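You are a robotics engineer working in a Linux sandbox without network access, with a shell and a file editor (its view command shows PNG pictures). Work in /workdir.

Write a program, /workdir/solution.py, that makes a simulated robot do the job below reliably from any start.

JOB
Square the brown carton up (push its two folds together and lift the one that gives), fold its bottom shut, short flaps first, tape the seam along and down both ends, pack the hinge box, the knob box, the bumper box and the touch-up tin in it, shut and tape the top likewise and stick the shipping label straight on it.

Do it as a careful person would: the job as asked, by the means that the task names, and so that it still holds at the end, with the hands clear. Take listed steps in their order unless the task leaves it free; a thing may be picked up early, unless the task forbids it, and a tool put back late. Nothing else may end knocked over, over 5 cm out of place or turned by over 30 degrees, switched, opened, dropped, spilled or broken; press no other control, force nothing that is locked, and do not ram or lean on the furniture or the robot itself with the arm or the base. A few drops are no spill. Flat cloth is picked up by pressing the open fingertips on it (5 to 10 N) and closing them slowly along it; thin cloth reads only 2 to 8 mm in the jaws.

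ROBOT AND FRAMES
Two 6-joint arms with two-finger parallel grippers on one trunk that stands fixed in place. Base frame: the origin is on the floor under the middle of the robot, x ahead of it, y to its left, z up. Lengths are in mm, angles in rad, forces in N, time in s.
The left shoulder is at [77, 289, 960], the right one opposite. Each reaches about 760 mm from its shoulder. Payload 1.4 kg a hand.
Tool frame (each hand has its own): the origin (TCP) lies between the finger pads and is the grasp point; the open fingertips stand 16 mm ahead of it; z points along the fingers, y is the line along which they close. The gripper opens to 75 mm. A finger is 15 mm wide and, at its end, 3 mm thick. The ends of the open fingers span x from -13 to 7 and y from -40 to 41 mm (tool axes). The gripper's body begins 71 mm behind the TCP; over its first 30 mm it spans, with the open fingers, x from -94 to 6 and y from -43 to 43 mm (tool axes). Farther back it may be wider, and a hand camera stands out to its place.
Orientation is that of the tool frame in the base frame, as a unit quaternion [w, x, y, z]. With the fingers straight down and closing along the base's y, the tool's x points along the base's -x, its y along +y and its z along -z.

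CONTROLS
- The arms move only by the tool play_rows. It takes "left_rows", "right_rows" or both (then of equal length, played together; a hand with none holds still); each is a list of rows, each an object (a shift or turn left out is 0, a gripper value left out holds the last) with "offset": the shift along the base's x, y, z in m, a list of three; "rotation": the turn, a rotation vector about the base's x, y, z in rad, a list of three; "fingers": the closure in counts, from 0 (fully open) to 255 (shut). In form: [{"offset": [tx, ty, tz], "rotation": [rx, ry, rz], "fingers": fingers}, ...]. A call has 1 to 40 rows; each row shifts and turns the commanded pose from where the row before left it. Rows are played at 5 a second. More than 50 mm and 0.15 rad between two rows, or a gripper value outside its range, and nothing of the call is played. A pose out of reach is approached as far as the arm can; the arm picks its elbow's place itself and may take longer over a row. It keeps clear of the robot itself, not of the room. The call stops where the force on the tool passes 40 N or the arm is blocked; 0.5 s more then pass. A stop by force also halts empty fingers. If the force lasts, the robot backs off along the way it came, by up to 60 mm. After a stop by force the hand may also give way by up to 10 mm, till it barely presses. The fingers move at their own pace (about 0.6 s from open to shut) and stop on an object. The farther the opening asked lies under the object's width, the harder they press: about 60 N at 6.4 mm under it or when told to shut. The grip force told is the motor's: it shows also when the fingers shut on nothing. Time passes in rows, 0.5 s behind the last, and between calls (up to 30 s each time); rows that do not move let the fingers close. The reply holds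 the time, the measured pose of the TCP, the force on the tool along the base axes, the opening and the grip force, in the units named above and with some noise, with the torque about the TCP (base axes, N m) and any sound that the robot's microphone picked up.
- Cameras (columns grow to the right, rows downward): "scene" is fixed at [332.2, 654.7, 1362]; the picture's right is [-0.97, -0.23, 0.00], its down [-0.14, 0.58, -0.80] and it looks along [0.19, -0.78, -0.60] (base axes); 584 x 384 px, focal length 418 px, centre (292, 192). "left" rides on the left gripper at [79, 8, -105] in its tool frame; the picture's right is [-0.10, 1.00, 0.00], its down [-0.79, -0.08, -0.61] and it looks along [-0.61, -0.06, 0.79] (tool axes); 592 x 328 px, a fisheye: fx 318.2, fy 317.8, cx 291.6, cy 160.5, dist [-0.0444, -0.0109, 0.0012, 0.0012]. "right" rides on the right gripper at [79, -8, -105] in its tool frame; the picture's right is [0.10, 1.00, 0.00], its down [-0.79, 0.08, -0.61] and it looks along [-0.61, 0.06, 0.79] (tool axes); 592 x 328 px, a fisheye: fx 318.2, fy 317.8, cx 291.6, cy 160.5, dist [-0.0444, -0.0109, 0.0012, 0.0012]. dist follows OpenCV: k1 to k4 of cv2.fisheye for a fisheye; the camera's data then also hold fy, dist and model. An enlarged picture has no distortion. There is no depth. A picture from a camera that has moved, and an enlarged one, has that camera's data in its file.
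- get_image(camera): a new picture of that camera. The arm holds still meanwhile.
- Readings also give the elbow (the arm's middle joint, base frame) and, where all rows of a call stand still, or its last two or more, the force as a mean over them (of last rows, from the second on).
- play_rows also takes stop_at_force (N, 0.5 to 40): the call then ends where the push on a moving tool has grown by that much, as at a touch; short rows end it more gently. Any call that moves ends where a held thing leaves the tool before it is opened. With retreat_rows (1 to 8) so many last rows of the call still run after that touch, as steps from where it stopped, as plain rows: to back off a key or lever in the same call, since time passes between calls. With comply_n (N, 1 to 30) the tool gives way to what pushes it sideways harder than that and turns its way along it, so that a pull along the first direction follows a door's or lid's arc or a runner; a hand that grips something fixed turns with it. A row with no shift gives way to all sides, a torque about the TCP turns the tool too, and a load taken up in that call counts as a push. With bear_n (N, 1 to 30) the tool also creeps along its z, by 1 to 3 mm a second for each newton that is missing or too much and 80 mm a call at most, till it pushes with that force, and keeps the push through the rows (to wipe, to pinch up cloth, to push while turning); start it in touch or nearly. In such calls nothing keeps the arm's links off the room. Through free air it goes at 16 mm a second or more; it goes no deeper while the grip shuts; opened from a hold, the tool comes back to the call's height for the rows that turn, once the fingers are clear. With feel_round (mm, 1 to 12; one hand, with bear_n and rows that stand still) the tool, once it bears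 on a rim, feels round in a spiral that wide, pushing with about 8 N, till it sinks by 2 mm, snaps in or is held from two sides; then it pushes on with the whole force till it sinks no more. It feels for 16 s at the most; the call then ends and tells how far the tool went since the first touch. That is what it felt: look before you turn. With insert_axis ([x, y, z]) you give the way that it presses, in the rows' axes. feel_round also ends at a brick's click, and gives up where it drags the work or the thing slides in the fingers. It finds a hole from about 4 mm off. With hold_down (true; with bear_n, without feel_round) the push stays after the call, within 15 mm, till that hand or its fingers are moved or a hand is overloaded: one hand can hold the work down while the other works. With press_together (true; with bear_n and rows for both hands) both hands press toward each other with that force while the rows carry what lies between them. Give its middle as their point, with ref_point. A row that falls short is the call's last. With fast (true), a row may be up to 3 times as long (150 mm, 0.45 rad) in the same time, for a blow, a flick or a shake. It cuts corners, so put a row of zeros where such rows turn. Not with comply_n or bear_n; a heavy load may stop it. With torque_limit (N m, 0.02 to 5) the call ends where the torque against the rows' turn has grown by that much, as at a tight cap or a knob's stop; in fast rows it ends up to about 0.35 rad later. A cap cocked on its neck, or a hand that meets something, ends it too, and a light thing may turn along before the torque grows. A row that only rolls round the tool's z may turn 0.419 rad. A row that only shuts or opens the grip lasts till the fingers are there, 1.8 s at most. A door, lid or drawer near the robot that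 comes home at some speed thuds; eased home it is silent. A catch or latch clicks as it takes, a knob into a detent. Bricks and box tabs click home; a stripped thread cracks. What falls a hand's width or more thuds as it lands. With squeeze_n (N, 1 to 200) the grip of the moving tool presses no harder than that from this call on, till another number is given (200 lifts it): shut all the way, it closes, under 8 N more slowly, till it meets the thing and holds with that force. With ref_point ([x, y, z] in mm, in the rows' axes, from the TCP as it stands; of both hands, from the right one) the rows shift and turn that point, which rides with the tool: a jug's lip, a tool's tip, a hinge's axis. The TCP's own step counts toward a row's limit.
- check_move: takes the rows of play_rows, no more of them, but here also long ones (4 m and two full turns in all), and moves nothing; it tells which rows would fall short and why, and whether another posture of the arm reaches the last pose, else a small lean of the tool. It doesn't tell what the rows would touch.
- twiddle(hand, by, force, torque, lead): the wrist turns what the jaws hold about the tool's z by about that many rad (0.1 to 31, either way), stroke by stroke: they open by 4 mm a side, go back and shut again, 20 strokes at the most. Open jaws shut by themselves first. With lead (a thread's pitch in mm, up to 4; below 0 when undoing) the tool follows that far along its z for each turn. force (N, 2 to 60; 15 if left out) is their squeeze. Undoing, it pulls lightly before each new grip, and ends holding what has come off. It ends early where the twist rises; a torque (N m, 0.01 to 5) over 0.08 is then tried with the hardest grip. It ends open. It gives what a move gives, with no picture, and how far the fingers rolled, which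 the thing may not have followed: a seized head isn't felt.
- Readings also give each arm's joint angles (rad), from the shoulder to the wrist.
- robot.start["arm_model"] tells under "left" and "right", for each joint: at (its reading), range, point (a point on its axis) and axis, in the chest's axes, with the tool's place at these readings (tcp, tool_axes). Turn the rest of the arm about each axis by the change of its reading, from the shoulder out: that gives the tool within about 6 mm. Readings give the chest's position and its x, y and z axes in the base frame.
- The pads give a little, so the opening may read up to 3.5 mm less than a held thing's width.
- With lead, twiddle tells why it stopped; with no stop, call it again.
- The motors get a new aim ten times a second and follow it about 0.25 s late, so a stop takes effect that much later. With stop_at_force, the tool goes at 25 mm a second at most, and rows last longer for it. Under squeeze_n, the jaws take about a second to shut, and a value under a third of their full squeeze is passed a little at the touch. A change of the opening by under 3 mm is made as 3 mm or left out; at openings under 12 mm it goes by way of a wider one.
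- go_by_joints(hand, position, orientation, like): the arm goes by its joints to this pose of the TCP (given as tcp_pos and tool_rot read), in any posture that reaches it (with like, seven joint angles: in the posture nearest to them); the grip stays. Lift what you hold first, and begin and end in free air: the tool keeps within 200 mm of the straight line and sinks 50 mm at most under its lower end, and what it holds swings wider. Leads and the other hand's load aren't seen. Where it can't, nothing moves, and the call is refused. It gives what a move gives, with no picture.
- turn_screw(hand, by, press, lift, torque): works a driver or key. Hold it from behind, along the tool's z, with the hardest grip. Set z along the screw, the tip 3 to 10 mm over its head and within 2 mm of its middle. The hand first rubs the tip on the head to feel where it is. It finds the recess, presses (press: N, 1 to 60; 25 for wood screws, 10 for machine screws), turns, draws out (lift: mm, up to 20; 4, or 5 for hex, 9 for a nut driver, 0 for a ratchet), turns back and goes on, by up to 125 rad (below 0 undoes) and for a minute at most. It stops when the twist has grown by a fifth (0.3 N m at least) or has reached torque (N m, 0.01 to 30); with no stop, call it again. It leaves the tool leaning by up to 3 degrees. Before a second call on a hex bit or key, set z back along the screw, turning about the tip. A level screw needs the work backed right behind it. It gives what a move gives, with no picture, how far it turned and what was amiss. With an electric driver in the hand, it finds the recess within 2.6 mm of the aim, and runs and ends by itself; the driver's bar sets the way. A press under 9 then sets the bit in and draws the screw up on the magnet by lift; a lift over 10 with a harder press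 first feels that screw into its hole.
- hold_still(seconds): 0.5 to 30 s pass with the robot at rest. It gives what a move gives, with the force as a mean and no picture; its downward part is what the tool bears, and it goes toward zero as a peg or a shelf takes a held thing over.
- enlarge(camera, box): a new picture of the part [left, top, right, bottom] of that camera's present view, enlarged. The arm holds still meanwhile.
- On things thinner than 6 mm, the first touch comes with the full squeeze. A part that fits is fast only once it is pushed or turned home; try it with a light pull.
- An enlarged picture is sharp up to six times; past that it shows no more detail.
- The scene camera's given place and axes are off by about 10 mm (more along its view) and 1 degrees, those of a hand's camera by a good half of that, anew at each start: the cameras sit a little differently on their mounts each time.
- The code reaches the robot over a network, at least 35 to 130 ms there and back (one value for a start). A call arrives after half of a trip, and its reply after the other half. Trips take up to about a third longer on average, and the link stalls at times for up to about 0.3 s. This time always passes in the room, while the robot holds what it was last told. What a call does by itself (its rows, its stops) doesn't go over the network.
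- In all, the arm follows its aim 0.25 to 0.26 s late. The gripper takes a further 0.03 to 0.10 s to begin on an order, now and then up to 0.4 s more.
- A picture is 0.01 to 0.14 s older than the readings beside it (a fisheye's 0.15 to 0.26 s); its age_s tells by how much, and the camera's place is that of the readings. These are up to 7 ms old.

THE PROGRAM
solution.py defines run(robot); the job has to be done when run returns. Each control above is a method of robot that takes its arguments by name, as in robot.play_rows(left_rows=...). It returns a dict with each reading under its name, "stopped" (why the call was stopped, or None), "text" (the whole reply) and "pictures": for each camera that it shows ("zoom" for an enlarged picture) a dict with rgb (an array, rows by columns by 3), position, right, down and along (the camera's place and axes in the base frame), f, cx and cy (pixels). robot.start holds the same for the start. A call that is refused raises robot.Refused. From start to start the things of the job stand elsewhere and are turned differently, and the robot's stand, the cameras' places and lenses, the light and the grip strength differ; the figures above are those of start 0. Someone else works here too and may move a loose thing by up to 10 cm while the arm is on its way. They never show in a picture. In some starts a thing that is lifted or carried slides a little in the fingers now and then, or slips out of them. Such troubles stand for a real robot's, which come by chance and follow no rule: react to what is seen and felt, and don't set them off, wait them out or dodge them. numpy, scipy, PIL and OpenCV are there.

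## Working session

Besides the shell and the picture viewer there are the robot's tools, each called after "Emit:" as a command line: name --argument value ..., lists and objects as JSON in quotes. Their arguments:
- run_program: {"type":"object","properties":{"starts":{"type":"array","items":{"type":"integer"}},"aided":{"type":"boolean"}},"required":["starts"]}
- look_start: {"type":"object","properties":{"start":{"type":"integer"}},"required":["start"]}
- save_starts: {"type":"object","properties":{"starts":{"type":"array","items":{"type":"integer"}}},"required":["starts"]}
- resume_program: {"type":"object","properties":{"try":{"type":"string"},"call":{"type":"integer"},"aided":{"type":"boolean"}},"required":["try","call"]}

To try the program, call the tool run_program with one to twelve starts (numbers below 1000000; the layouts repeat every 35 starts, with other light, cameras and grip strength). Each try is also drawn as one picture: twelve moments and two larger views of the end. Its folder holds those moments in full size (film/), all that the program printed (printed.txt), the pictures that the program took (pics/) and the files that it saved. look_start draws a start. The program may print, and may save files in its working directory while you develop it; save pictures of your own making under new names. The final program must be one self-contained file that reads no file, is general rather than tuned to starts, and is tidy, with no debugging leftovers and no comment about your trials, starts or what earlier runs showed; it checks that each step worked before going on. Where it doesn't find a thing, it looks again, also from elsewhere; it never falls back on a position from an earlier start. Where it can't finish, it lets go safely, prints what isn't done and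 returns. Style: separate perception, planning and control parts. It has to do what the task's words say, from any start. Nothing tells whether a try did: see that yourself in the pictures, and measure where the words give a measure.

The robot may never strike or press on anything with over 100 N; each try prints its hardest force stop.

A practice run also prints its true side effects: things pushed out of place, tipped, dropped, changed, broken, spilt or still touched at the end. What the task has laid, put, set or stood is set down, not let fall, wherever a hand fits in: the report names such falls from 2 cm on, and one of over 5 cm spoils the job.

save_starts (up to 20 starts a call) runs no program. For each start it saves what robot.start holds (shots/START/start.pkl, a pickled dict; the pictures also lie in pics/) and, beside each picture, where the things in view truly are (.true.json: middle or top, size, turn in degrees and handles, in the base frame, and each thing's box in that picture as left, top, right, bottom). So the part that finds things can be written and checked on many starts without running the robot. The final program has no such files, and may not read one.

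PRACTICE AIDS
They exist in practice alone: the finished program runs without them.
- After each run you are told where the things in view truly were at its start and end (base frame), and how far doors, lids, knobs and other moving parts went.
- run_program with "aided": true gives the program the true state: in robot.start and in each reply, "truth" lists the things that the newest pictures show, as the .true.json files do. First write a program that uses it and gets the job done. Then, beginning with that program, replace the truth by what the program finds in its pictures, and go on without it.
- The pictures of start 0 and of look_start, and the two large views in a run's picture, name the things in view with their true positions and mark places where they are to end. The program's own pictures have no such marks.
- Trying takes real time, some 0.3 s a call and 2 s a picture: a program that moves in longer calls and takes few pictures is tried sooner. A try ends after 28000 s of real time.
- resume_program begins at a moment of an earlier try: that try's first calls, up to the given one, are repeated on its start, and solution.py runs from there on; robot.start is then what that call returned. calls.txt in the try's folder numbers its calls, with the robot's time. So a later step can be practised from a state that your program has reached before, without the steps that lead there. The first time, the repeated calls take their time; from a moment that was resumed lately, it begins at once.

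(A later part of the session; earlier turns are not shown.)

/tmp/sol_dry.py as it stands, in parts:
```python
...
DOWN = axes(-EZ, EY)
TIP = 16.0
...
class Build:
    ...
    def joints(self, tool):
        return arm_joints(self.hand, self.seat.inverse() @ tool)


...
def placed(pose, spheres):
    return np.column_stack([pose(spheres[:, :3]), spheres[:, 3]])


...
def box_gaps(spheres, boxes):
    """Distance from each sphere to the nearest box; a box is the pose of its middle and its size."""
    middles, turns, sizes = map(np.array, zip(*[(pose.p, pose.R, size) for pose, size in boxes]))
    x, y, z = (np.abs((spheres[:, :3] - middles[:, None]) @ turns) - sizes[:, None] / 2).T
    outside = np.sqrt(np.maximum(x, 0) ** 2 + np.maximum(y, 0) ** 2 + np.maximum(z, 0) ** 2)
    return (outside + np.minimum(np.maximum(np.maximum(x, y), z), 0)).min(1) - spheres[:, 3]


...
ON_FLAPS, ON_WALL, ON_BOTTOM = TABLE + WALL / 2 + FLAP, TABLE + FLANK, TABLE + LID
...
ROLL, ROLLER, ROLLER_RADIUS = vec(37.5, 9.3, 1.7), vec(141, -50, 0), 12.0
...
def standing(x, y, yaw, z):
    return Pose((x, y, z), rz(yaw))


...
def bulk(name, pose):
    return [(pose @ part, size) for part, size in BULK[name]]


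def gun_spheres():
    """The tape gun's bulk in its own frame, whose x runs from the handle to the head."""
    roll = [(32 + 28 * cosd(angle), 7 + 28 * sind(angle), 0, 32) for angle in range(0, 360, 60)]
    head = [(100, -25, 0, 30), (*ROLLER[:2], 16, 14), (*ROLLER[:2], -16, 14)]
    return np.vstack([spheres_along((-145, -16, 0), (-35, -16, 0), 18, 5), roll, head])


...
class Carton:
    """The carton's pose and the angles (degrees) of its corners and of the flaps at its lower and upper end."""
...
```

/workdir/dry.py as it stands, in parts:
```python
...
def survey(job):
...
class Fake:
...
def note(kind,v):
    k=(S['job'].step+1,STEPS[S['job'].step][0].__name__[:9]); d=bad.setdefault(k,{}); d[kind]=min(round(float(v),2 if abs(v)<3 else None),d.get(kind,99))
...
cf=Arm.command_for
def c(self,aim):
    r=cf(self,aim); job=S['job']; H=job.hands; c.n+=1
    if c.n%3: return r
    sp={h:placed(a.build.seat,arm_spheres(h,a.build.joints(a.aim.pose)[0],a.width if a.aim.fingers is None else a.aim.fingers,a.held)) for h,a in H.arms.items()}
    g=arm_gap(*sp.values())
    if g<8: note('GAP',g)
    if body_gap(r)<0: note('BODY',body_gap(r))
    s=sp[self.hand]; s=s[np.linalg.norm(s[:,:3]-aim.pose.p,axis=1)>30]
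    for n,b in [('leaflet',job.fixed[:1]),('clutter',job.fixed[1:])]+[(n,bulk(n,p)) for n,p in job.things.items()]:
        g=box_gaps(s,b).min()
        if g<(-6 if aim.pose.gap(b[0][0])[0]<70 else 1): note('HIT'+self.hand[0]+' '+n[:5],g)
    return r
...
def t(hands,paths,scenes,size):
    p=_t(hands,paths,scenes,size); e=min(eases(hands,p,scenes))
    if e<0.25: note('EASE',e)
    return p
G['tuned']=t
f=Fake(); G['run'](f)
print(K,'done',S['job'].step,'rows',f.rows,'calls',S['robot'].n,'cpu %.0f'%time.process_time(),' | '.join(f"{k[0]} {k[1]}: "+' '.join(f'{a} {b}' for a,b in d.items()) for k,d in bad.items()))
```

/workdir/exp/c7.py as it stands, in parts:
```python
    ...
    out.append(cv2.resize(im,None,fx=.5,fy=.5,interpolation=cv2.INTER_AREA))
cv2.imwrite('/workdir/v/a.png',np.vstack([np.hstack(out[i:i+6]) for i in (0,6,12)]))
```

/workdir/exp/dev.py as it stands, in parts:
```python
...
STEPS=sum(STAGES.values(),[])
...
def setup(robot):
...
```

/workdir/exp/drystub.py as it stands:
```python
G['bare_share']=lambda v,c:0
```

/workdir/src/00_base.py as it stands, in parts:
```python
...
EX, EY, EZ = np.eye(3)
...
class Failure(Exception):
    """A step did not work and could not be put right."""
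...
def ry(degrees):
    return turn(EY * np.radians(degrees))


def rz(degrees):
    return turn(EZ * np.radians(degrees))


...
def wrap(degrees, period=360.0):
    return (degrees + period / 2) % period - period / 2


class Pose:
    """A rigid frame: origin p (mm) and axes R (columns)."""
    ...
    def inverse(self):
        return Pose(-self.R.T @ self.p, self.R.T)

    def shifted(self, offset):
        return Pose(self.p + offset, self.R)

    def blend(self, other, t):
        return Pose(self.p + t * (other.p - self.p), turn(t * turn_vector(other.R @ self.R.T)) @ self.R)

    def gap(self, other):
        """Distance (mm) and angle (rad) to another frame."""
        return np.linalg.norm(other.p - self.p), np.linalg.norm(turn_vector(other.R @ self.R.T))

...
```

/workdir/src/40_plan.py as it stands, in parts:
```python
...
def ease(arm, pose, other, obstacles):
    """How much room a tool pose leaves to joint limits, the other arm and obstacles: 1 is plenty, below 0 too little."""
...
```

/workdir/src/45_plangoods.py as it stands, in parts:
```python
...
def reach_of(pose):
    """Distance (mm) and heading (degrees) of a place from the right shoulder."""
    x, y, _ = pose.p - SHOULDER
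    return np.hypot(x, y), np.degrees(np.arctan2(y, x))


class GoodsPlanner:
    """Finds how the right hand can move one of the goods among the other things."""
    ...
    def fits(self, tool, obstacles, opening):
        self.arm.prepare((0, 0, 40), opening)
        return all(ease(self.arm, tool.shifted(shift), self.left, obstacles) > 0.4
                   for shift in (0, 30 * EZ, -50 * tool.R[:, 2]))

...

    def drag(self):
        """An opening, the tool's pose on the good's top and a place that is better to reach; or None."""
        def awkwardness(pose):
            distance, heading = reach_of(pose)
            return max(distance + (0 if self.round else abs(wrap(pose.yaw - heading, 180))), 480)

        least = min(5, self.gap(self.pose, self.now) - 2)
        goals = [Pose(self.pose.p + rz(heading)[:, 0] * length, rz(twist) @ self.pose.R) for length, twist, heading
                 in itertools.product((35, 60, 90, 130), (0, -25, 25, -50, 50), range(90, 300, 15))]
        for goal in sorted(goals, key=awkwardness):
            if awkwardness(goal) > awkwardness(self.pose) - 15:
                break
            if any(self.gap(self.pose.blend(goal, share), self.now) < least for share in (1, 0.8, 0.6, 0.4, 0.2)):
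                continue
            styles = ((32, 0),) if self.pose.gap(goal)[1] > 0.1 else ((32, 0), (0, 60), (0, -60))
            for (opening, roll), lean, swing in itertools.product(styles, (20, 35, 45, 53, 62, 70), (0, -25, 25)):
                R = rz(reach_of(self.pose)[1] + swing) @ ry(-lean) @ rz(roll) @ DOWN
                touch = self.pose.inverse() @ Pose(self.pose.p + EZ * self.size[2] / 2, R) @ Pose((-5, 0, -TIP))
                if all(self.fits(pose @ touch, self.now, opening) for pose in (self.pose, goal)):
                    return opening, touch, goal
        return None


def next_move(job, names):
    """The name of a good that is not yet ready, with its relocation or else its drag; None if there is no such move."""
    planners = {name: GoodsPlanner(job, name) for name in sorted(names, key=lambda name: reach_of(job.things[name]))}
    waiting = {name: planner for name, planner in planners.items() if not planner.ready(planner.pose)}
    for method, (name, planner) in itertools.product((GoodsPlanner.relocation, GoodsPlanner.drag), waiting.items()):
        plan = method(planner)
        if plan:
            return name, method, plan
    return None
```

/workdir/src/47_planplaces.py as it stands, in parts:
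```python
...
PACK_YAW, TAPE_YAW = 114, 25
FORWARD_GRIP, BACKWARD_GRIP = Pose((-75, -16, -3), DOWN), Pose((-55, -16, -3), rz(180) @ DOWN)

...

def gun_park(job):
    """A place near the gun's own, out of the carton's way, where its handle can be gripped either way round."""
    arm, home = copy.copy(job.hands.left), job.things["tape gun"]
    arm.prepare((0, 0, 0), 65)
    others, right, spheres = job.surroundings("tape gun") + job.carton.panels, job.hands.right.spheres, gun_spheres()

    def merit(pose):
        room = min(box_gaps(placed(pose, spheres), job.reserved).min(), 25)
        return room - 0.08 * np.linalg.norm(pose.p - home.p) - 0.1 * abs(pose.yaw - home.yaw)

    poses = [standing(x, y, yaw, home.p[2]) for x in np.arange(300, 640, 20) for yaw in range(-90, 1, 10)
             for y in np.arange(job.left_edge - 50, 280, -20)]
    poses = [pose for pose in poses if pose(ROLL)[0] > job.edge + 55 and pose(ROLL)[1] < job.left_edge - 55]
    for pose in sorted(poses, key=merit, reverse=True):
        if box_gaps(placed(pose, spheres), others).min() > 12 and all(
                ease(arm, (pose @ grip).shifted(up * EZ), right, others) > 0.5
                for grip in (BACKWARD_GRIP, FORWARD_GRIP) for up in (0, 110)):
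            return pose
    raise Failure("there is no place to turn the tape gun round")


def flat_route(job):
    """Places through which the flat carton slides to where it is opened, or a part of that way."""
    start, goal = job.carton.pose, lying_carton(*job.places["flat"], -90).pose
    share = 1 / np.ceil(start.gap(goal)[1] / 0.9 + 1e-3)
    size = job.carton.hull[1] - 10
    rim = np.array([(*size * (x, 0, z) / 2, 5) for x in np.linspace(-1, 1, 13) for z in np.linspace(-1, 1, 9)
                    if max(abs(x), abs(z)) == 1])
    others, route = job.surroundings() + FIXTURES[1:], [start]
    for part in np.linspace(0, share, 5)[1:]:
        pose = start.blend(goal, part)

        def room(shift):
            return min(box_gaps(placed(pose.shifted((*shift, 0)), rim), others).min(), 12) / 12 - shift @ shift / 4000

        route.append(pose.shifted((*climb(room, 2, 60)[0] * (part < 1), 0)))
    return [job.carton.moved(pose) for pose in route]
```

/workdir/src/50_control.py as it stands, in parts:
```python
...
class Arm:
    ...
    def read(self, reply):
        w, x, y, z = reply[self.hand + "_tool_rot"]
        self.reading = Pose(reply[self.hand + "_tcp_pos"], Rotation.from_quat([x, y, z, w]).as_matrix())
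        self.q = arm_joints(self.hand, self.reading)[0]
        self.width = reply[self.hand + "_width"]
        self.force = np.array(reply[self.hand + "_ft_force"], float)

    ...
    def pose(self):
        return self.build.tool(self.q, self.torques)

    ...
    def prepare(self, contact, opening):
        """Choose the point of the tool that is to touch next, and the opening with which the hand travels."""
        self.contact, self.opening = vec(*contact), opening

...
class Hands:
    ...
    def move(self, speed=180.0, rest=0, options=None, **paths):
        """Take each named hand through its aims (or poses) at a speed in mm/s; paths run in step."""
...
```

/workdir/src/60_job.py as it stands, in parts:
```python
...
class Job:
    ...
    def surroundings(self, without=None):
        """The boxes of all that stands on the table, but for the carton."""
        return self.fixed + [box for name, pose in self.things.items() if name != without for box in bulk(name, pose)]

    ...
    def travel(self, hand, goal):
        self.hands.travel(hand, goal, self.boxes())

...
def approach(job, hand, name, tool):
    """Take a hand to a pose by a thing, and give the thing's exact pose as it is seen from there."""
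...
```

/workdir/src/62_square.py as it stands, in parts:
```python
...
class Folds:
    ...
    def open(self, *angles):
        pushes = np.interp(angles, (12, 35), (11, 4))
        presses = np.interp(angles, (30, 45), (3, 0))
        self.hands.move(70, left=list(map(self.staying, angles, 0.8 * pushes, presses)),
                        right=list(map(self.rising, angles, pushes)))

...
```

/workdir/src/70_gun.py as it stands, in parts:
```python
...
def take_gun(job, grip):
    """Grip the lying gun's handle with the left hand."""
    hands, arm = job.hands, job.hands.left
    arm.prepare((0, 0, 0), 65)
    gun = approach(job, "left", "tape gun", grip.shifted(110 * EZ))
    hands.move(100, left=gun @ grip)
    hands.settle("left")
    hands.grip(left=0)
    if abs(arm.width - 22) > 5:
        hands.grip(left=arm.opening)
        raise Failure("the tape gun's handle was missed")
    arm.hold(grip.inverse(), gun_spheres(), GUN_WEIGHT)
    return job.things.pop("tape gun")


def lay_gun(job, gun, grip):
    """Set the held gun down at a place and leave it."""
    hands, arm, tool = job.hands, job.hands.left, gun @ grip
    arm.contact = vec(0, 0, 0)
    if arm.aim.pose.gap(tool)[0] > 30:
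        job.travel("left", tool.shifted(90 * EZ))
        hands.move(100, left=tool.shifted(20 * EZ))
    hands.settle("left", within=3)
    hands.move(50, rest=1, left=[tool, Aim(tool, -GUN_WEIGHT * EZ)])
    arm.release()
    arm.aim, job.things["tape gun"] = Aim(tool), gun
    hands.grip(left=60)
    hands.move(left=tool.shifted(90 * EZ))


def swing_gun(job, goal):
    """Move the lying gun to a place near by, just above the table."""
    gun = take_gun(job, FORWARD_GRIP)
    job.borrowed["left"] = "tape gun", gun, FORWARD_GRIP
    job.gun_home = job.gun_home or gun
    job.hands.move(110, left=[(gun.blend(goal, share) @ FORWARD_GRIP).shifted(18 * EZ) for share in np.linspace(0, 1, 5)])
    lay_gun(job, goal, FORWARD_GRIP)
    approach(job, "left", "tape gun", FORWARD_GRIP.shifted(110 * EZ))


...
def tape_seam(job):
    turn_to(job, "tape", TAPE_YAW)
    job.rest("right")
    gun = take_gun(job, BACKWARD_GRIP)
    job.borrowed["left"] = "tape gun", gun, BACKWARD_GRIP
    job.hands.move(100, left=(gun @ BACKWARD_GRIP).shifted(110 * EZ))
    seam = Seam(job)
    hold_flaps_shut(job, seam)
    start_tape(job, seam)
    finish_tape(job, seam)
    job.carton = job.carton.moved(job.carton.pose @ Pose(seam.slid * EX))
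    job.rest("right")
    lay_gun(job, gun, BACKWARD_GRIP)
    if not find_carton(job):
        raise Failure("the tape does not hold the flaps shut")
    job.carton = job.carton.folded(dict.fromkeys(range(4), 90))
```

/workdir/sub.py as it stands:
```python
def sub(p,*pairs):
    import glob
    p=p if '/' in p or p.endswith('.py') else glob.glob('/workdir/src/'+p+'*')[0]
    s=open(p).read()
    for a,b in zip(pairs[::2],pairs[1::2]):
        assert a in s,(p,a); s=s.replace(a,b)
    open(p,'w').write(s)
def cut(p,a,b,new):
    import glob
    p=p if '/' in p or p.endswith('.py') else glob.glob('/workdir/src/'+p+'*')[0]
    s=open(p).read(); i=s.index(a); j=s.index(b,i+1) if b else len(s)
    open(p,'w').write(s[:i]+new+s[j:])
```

```bash
cd /workdir; sed -i 's/def c(self,aim):/def c(self,aim,*a):/; s/r=cf(self,aim);/r=cf(self,aim,*a);/' dry.py; python3 - <<'E'
s=open('dry.py').read()
s=s.replace("print(K,'done',","print(*[l.strip()[:110] for l in open('log.txt') if l.startswith('FAIL')][:3],K,'done',")
s=s.replace("if e<0.25: note('EASE',e)","if e<0.25 and not(-0.07<e<0 and 'fold' in STEPS[S['job'].step][0].__name__): note('EASE',e)")
open('dry.py','w').write(s)
E
./mk all; ./dry.py 17 & ./dry.py 22; wait
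```

```text
8 done 22 rows 3579 calls 424 cpu 43 
Trouble: there is no room to grip the bumper box.
Trouble: there is no room to grip the bumper box.
Trouble: there is no room to grip the bumper box.
Trouble: there is no room to grip the bumper box.
FAIL there is no room to grip the bumper box 2 ['pack_good'] FAIL there is no room to grip the bumper box 2 ['pack_good'] FAIL there is no room to grip the bumper box 2 ['pack_good'] 22 done 13 rows 2415 calls 270 cpu 45 3 park_gun: TIGHTl -0.29 | 6 fold_flap: EASE -0.07
17 done 22 rows 3954 calls 468 cpu 50 
```

```bash
cd /workdir; cat > exp/plan.py <<'E'
import sys,os
src=open('/workdir/dry.py').read().split("f=Fake()")[0]
def drawjob(job,extra=()):
    im=np.full((560,400,3),235,np.uint8); P=lambda p:(int((p[0]-130)/2),int((560-p[1])/2.1))
    def box(b,col):
        pts=np.array([P(b[0](np.multiply(c,b[1])/2)) for c in itertools.product((-1,1),repeat=3)]); cv2.polylines(im,[cv2.convexHull(pts)],True,col,1)
    for b in job.reserved: box(b,(200,200,255))
    for b in job.fixed: box(b,(90,90,90))
    for b in job.carton.panels: box(b,(40,110,170))
    for n,p in job.things.items():
        for b in bulk(n,p): box(b,(200,0,0))
        cv2.putText(im,n[:3],P(p.p),0,0.4,(0,0,0))
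    cv2.line(im,P((job.edge,900)),P((job.edge,-900)),(0,0,0)); cv2.line(im,P((0,job.left_edge)),P((900,job.left_edge)),(0,0,0)); return im
ims=[]
for k in sys.argv[1:]:
    sys.argv=['',k]; exec(src); f=Fake(); robot,job=setup(f); survey(job); im=drawjob(job); cv2.putText(im,k,(5,20),0,0.7,(0,0,255)); ims.append(im)
    print(k,{n[:3]:(p.p[:2],round(p.yaw)) for n,p in job.things.items()},job.places)
cv2.imwrite('/workdir/v/a.png',np.hstack(ims))
E
python3 exp/plan.py 22 28 25 29
```

```text
22 {'lab': (array([ 660., -196.]), -24), 'hin': (array([ 423., -132.]), 36), 'kno': (array([522., -55.]), 100), 'bum': (array([737., -73.]), -17), 'tou': (array([ 513., -281.]), -50), 'tap': (array([609., 521.]), 7)} {'flat': array([425., 170.]), 'turn': array([425.,  55.]), 'tape': array([416.,  45.]), 'pack': array([412.,  25.])}
28 {'lab': (array([ 775., -266.]), -9), 'hin': (array([ 601., -407.]), 10), 'kno': (array([ 575., -127.]), 0), 'bum': (array([ 569., -233.]), -24), 'tou': (array([ 494., -345.]), -119), 'tap': (array([688., 427.]), 5)} {'flat': array([475., 170.]), 'turn': array([475.,  55.]), 'tape': array([433.,  45.]), 'pack': array([450.,   0.])}
25 {'lab': (array([ 600., -188.]), 2), 'hin': (array([ 341., -150.]), -26), 'kno': (array([ 317., -294.]), -60), 'bum': (array([ 453., -165.]), 148), 'tou': (array([ 420., -259.]), 151), 'tap': (array([404., 452.]), 5)} {'flat': array([412., 170.]), 'turn': array([412.,  55.]), 'tape': array([416.,  45.]), 'pack': array([412.,  25.])}
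29 {'lab': (array([ 521., -299.]), 20), 'hin': (array([ 403., -323.]), 72), 'kno': (array([ 277., -330.]), -132), 'bum': (array([ 605., -409.]), 2), 'tou': (array([ 419., -182.]), -169), 'tap': (array([386., 358.]), 3)} {'flat': array([412., 113.]), 'turn': array([412.,  -2.]), 'tape': array([416.,  45.]), 'pack': array([412.,  -2.])}
```

View /workdir/v/a.png

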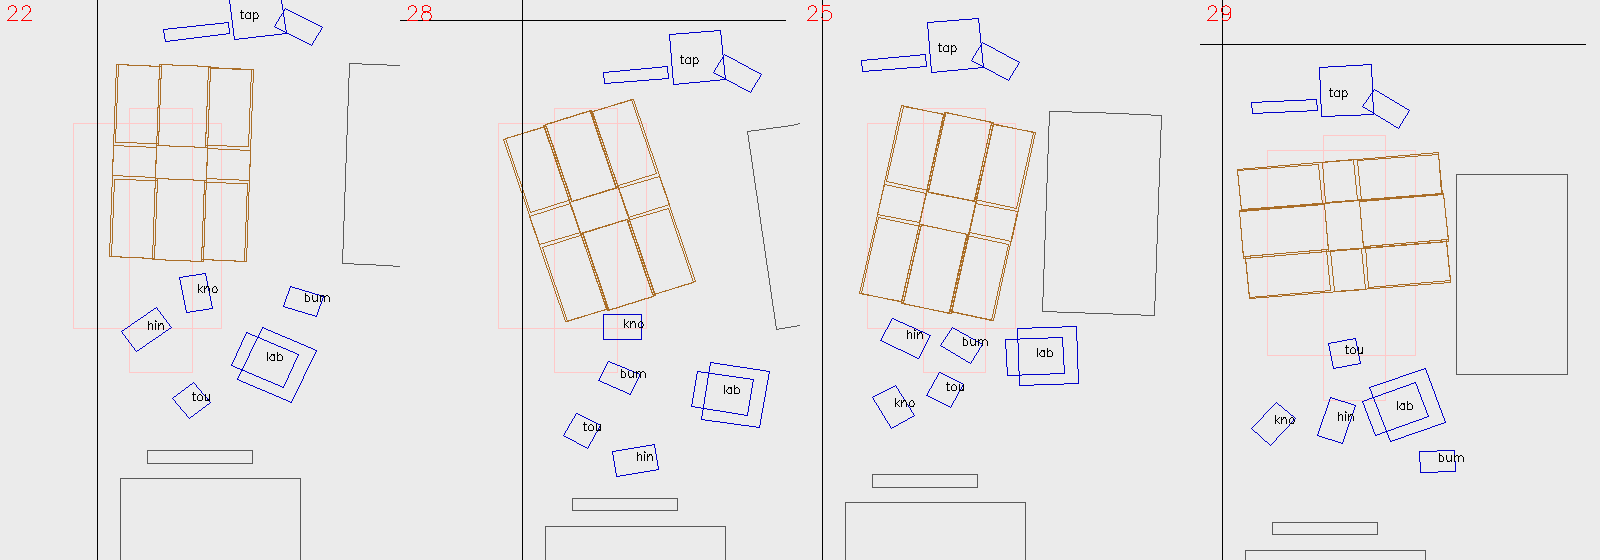

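```bash
cd /workdir; cat > /tmp/p.py <<'E'
import sys
src=open('/workdir/dry.py').read().split("f=Fake()")[0]
sys.argv=['','22']; exec(src); f=Fake(); robot,job=setup(f); survey(job)
job.things.pop('knob box'); job.things.pop('hinge box')
job.carton=Carton(standing(416,45,25,ON_FLAPS),upper=[90]*4)
P=GoodsPlanner(job,'bumper box'); out=[]
for (opening,roll),lean,swing,near in itertools.product(((32,0),(0,60),(0,-60),(0,90),(0,-90),(0,30),(0,-30)),(45,53,58,62,66,70,76),(0,-12,12,-25,25),(0,18)):
    R=rz(reach_of(P.pose)[1]+swing)@ry(-lean)@rz(roll)@DOWN
    tool=Pose(P.pose.p+EZ*14-near*rz(reach_of(P.pose)[1])[:,0],R)@Pose((-5,0,-TIP)); P.arm.prepare((0,0,40),opening)
    out.append((round(min(ease(P.arm,tool.shifted(s),P.left,P.now) for s in (0,30*EZ,-50*R[:,2])),2),opening,roll,lean,swing,near,round(P.arm.build.joints(tool)[1],2)))
for o in sorted(out)[::-1][:8]+[o for o in sorted(out)[::-1] if o[5]==0][:5]: print(*o)
E
python3 /tmp/p.py
```

```text
0.62 0 90 53 0 18 0.27
0.62 0 90 53 0 0 0.15
0.62 0 30 58 -12 18 0.16
0.57 0 90 53 -12 18 0.16
0.5 0 90 45 0 18 0.13
0.43 0 90 45 12 18 0.19
0.38 32 0 53 0 18 0.1
0.3 32 0 58 -12 18 0.18
0.62 0 90 53 0 0 0.15
0.25 0 30 62 -12 0 0.11
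0.24 32 0 58 -12 0 0.06
0.21 32 0 58 0 0 0.09
0.2 0 90 45 12 0 0.07
```

```bash
cd /workdir; cat > /tmp/e.py <<'E'
from sub import *
cut('45','    def drag(self):','def next_move','''    def touches(self):
        """Openings and poses of the tool, in the good's frame, with which the fingertips can press on its top."""
        heading = reach_of(self.pose)[1]
        styles = [(32, 0, 0)] + [(0, roll, 10) for roll in (60, -60, 90, -90, 30, -30)]
        for (opening, roll, nearer), lean, swing in itertools.product(styles, (20, 35, 45, 53, 60, 68), (0, -20, 20)):
            top = self.pose.p + rz(heading) @ (-nearer, 0, self.size[2] / 2)
            tool = Pose(top, rz(heading + swing) @ ry(-lean) @ rz(roll) @ DOWN) @ Pose((-5, 0, -TIP))
            if self.fits(tool, self.now, opening):
                yield opening, self.pose.inverse() @ tool

    def drag(self):
        """An opening, the tool's pose on the good's top and a place that is better to reach; or None."""
        def awkwardness(pose):
            distance, heading = reach_of(pose)
            return max(distance + (0 if self.round else abs(wrap(pose.yaw - heading, 180))), 480)

        least, touches = min(5, self.gap(self.pose, self.now) - 2), list(self.touches())
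        goals = [Pose(self.pose.p + rz(heading)[:, 0] * length, rz(twist) @ self.pose.R) for length, twist, heading
                 in itertools.product((35, 60, 90, 130), (0, -25, 25, -50, 50), range(90, 300, 15))]
        for goal in sorted(goals, key=awkwardness):
            if awkwardness(goal) > awkwardness(self.pose) - 15:
                break
            if all(self.gap(self.pose.blend(goal, share), self.now) > least for share in (1, 0.8, 0.6, 0.4, 0.2)):
                for opening, touch in touches:
                    if (opening or self.pose.gap(goal)[1] < 0.1) and self.fits(goal @ touch, self.now, opening):
                        return opening, touch, goal
        return None


''')
cut('47','def gun_park(job):','def flat_route','''def gun_grip(job, poses, grips=FORWARD_GRIPS):
    """The first of some grips with which the left hand can take the gun at all of some places, or None."""
    arm, obstacles = copy.copy(job.hands.left), job.surroundings("tape gun") + job.carton.panels
    arm.prepare((0, 0, 0), 65)
    for grip in grips:
        if all(ease(arm, pose @ tool, job.hands.right.spheres, obstacles) > 0.5
               for pose in poses for tool in (grip, grip @ OVER_GUN, grip.shifted(25 * EZ))):
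            return grip
    return None


def gun_park(job):
    """A place near the gun's own, out of the carton's way, where its handle can be gripped either way round."""
    home, others, spheres = job.things["tape gun"], job.surroundings("tape gun") + job.carton.panels, gun_spheres()

    def merit(pose):
        room = min(box_gaps(placed(pose, spheres), job.reserved).min(), 40)
        return room - 0.08 * np.linalg.norm(pose.p - home.p) - 0.1 * abs(pose.yaw - home.yaw)

    poses = [standing(x, y, yaw, home.p[2]) for x in np.arange(300, 640, 20) for yaw in range(-90, 1, 10)
             for y in np.arange(job.left_edge - 50, 280, -20)]
    poses = [pose for pose in poses if pose(ROLL)[0] > job.edge + 55 and pose(ROLL)[1] < job.left_edge - 55]
    for pose in sorted(poses, key=merit, reverse=True):
        if (box_gaps(placed(pose, spheres), others).min() > 12
                and gun_grip(job, [pose], [BACKWARD_GRIP]) and gun_grip(job, [home, pose])):
            return pose
    raise Failure("there is no place to turn the tape gun round")


''')
sub('47','FORWARD_GRIP, BACKWARD_GRIP = Pose((-75, -16, -3), DOWN), Pose((-55, -16, -3), rz(180) @ DOWN)','''FORWARD_GRIPS = [Pose((-68, -16, -3), ry(-lean) @ DOWN) for lean in range(0, 50, 7)]
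BACKWARD_GRIP, OVER_GUN = Pose((-55, -16, -3), rz(180) @ DOWN), Pose(-105 * EZ)''')
sub('70','grip.shifted(110 * EZ))\n    hands.move(100, left=gun @ grip)','grip @ OVER_GUN)\n    hands.move(100, left=gun @ grip)',
'''        job.travel("left", tool.shifted(90 * EZ))''','''        job.travel("left", tool @ OVER_GUN)''',
'    hands.move(left=tool.shifted(90 * EZ))','    hands.move(left=tool @ OVER_GUN)',
'''    gun = take_gun(job, FORWARD_GRIP)
    job.borrowed["left"] = "tape gun", gun, FORWARD_GRIP
''','''    grip = gun_grip(job, [job.things["tape gun"], goal])
    if grip is None:
        raise Failure("the tape gun is out of reach")
    gun = take_gun(job, grip)
''','(gun.blend(goal, share) @ FORWARD_GRIP)','(gun.blend(goal, share) @ grip)','''    lay_gun(job, goal, FORWARD_GRIP)
    approach(job, "left", "tape gun", FORWARD_GRIP.shifted(110 * EZ))''','''    lay_gun(job, goal, grip)
    approach(job, "left", "tape gun", grip @ OVER_GUN)''',
'''    return job.things.pop("tape gun")''','''    job.borrowed["left"] = "tape gun", job.things.pop("tape gun"), grip
    return gun''','''    job.borrowed["left"] = "tape gun", gun, BACKWARD_GRIP
''','')
E
python3 /tmp/e.py; NODRY=1 ./mk all; ./dry.py 28 & ./dry.py 22; wait
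```

```text
22 done 22 rows 4001 calls 486 cpu 49 6 fold_flap: EASE -0.07 | 18 fold_flap: EASE -0.07
28 done 22 rows 3946 calls 479 cpu 51 4 square_up: HITl tape  -9 TIGHTr -0.19 TIGHTl -0.14 | 7 tape_seam: TIGHTl -0.08 HITl tape  -21
```

```bash
cd /workdir; grep -E -B1 -A1 "TIGHT" /tmp/dry28/log.txt | grep -v "^--" | cut -c1-130 | awk '/TIGHT/{n++; if(n>2) next} !/TIGHT/{n=0} {print}' | head -30; grep -A12 "== 2" /tmp/dry28/log.txt | cut -c1-60
```

```text
  T#78  
TIGHT right 0.02 [ 41.6 109.2  44.8 151.7 133.6  42.9] [474.  -55.5 923.5]
TIGHT right -0.1 [ 42.6 118.9  24.  163.5 135.4  43.7] [474.  -53.2 926.4]
#79 t0.0 l aim [475.  190.  754.3] err [2.1 4.2 1.1] [ 0.2 -0.3  0.4] P [-0.5 -5.7 -3. ] w 0 g 32
  T#79  
TIGHT right -0.1 [ 44.3 119.3  24.  163.6 137.3  45.3] [474.  -46.8 925.1]
TIGHT right -0.1 [ 44.6 119.6  24.  163.2 137.4  45.5] [474.  -45.3 923.6]
#80 t0.0 l aim [475.  165.  754.7] err [2.  4.  0.9] [ 0.2 -0.2  0.5] P [-0.4 -5.8 -2.6] w 0 g 29
  T#80  
TIGHT right -0.08 [ 46.8 120.9  24.  161.4 137.5  47.8] [474.  -32.8 918. ]
TIGHT right -0.08 [ 47.1 121.1  24.  161.2 137.5  48.1] [474.  -31.1 917.4]
#81 t0.0 r aim [475.  -16.9 903.4] err [-4.9 -3.3  3. ] [ 0.7 -0.8 -0.2] P [ -0.7   2.9 -15.3] w 14 g 65
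TIGHT left -0.03 [-25.7 104.   87.2 156.2  70.9 -40.1] [474.  289.5 905.1]
TIGHT left -0.09 [-26.9 105.3  80.7 162.6  71.3 -41.8] [474.  295.5 915.4]
#82 t0.0 l aim [475.  285.  914.7] err [-1.8  0.4  1.6] [-0.2  0.6  0.2] P [ 8.4 -1.3 -3.7] w 0 g 34
TIGHT right -0.07 [ 48.8 122.2  24.  159.8 137.7  49.8] [474.  -21.  912.8]
TIGHT right -0.09 [ 50.3 123.2  24.  158.5 137.8  51.4] [474.  -12.1 908.7]
#83 t0.0 r aim [475.   65.9 838.8] err [-18.5 -13.9  -0.4] [ 0.9 -0.9 -0.1] P [ -3.6   0.1 -11.1] w 14 g 71
  T#84  
TIGHT right -0.18 [ 59.6 133.3  24.  146.6 138.7  60.7] [474.   45.9 860.7]
TIGHT right -0.17 [ 58.5 131.6  24.  148.5 138.6  59.7] [474.   39.  869.1]
#85 t0.0 r aim [475.  -77.5 933.7] err [-0.4 -0.1  1.7] [-0.  -0.1 -0.1] P [ 2.8  3.6 -8.4] w 14 g 22
TIGHT left -0.12 [-27.8 103.3  79.9 165.3  70.9 -35.6] [472.2 296.7 929.7]
TIGHT left -0.08 [-28.2  96.8  88.  161.5  69.4 -21. ] [468.3 291.2 944.4]
#86 t0.0 l aim [448.7 119.4 969.4] err [-0.5 -1.1 -0.4] [ 0.1 -0.  -0.2] P [-0.   0.2  0. ] w 75 g 6
TIGHT right -0.1 [ 34.2 107.   38.8 163.3 132.9  40.4] [474.2 -92.7 949.3]
TIGHT right -0.05 [ 30.  101.7  49.8 158.7 125.1  47.3] [474.2 -97.4 953.8]
#87 t0.0 r aim [447.4 -46.  959.1] err [-0.7  1.2 -0.6] [-0.1  0.   0.2] P [-0.  -0.3  0. ] w 75 g 8
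#128 t0.0 r aim [484.  -64.4 901.7] err [-1.1  1.2  0.1] [-0.   0.   0.1] P [ 0.1  0.1 -0.6] w 0 g 8
TIGHT left -0.08 [-70.4 101.8 200.1 160.1  25.6 214.3] [368.3 336.2 837.9]
== 2 clear_table  at call 41 t0.0 cpu 1 real 1
#42 t0.0 l aim [572.5 400.8 858.7] err [-1.1  1.1  0.3] [-0.
   APP tape gun (([0., 0., 0.]), (0.0)) 1
#43 t0.0 l aim [621.7 405.1 766. ] err [-0.8  1.3  0.5] [-0.
#45 t0.0 l aim [621.7 405.1 766. ] err [-0.9  1.6  0.5] [-0.
#46 t0.0 l aim [621.7 405.1 766. ] err [-1.   2.   0.5] [-0.
#47 t0.0 l aim [621.7 405.1 766. ] err [-1.2  2.4  0.5] [-0.
#48 t0.0 l aim [621.7 405.1 766. ] err [-1.2  2.4  0.5] [-0.
#49 t0.0 l aim [333.1 487.1 784. ] err [-0.7 -0.1 -0.9] [0. 
#51 t0.0 l aim [333.1 487.1 766. ] err [0.  0.4 0.7] [0.1 0.
#52 t0.0 l aim [333.1 487.1 766. ] err [0.4 0.3 0.8] [ 0.1 -
#53 t0.0 l aim [290.4 511.8 858.7] err [-0.7 -0.8 -1.1] [-0.
#54 t0.0 l aim [290.4 511.8 858.7] err [ 0.  -1.3 -1. ] [-0.
--
== 20 return_gun  at call 449 t0.0 cpu 51 real 51
#450 t0.0 l aim [ 198.3  489.9 1055.4] err [0.9 0.2 0.5] [ 0
  LEAN [-6.5] [1.  1.  1.  1.  0.9]
#451 t0.0 r aim [ 679.2 -250.8  860. ] err [ 0.9 -1.8  1.9] 
   APP label (([0., 0., 0.]), (0.0)) 1
#452 t0.0 r aim [ 700.9 -254.3  815. ] err [-0.6  1.4  0.3] 
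#454 t0.0 r aim [ 700.9 -254.3  815. ] err [-0.7  1.8  0.3] 
#455 t0.0 r aim [ 700.9 -254.3  815. ] err [-0.7  2.2  0.3] 
#456 t0.0 r aim [ 700.9 -254.3  815. ] err [-0.9  2.7  0.2] 
#457 t0.0 r aim [ 728.6 -258.6  815. ] err [-0.6  2.9  0.8] 
#459 t0.0 r aim [ 728.6 -258.6  815. ] err [-0.7  3.5  0.8] 
#460 t0.0 r aim [ 728.6 -258.6  815. ] err [-0.8  4.2  0.8] 
#461 t0.0 r aim [ 728.6 -258.6  815. ] err [-0.9  5.1  0.8] 
--
== 21 stick_label  at call 478 t0.0 cpu 51 real 52
#479 t0.0 l aim [ 201.6  491.1 1039.5] err [ 1.7 -0.3  0.6] 
  T#479  
== 22 rest ['left', 'right'] at call 479 t0.0 cpu 51 real 52
```

```bash
cd /workdir; grep -E -B8 -A12 "TIGHT left -0.08 \[-70" /tmp/dry28/log.txt | cut -c1-150 | head -40
```

```text
#124 t0.0 l aim [361.8 116.2 901.7] err [-0.7  0.8 -0.2] [-0.1  0.2  0.1] P [ 0.4 -0.8 -1.3] w 0 g 11
#124 t0.0 r aim [504.2 -26.2 901.7] err [ 1.  -1.3 -0.3] [ 0.   0.  -0.1] P [-0.1  0.5 -0.8] w 0 g 11
#126 t0.0 l aim [368.9 109.1 901.7] err [-1.7  2.2 -1.5] [0.2 0.4 0.1] P [ 3.4 -3.9 -1.3] w 0 g 36
#126 t0.0 r aim [497.1 -19.1 901.7] err [ 3.7 -4.3 -0.5] [-0.1 -0.2 -0.5] P [-3.1  3.9 -1. ] w 0 g 33
#127 t0.0 l aim [393.2 126.5 905.7] err [-0.8  1.7 -1. ] [0.3 0.2 0.2] P [ 1.9 -4.4 -0.9] w 0 g 19
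#127 t0.0 r aim [472.8 -36.5 905.7] err [ 3.3 -4.1 -0.4] [-0.2 -0.1 -0.6] P [-1.7  4.9 -1.1] w 0 g 30
#128 t0.0 l aim [382.  154.4 901.7] err [ 0.5 -1.1  0.1] [ 0.  -0.1 -0.1] P [-0.1 -0.  -0.4] w 0 g 11
#128 t0.0 r aim [484.  -64.4 901.7] err [-1.1  1.2  0.1] [-0.   0.   0.1] P [ 0.1  0.1 -0.6] w 0 g 8
TIGHT left -0.08 [-70.4 101.8 200.1 160.1  25.6 214.3] [368.3 336.2 837.9]
TIGHT left 0.02 [-63.2  94.7 200.1 151.9  33.4 202.2] [369.8 314.3 850.9]
TIGHT left -0.02 [-66.3  97.8 200.1 155.5  30.  207.4] [369.5 323.8 845.5]
TIGHT left -0.05 [-68.5 100.  200.1 158.1  27.6 211.1] [369.  330.5 841.5]
TIGHT left -0.07 [-69.7 101.2 200.1 159.5  26.3 213.2] [368.5 334.3 839.1]
TIGHT left -0.08 [-70.4 101.8 200.1 160.1  25.6 214.3] [368.3 336.2 837.9]
TIGHT left -0.08 [-70.4 101.8 200.1 160.1  25.6 214.3] [368.3 336.2 837.9]
#129 t0.0 l aim [433.5 201.1 835.7] err [-1.2 -1.8  0.8] [-0.4  0.7 -0.3] P [ 1.5 -0.5 -2.2] w 75 g 13
#130 t0.0 r aim [ 408.7  -34.7 1014.9] err [-0.1  1.  -0.1] [-0.1 -0.2  0.2] P [-0.2 -0.4  0. ] w 75 g 8
  AT [0. 0.] -0.0
#131 t0.0 r aim [ 294.5 -315.4 1040.6] err [ 0.   1.6 -0.8] [0.2 0.1 0.2] P [ 0.  -0.3 -0.5] w 75 g 12
TIGHT left -0.08 [-70.3  99.5 200.  157.9  29.7 213.8] [365.8 334.4 840.9]
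TIGHT left -0.07 [-70.2  94.9 199.8 153.7  37.9 212.5] [360.5 331.7 845.5]
TIGHT left -0.05 [-70.1  90.4 199.6 149.4  46.  211.1] [355.  330.1 848.4]
TIGHT left -0.04 [-70.   85.8 199.4 145.1  54.3 209.8] [349.7 330.1 849.7]
TIGHT left -0.03 [-69.9  81.3 199.2 140.8  62.5 208.5] [344.6 331.7 849.7]
TIGHT left -0.01 [-69.8  76.7 199.  136.5  70.7 207.2] [340.2 335.3 848.5]
TIGHT left 0.0 [-69.7  72.1 198.8 132.2  79.  205.9] [336.5 340.7 846.8]
TIGHT left 0.01 [-69.5  67.5 198.6 127.8  87.4 204.6] [333.7 348.2 844.6]
TIGHT left 0.03 [-69.4  62.8 198.5 123.4  95.7 203.2] [331.9 357.8 842.6]
#132 t0.0 l aim [344.4 480.6 871. ] err [-1.2 -0.3 -1. ] [-0.4  0.1  0.3] P [ 0.2 -0.1 -0.8] w 65 g 19
   APP tape gun (([0., 0., 0.]), (0.0)) 1
#133 t0.0 l aim [344.4 480.6 766. ] err [ 1.5 -0.5  1.1] [-0.1 -0.2 -0. ] P [ 0.1  0.  -1.6] w 65 g 16
#135 t0.0 l aim [344.4 480.6 766. ] err [ 1.8 -0.9  1.1] [-0.1 -0.3 -0.1] P [ 0.   0.2 -2.2] w 65 g 18
```

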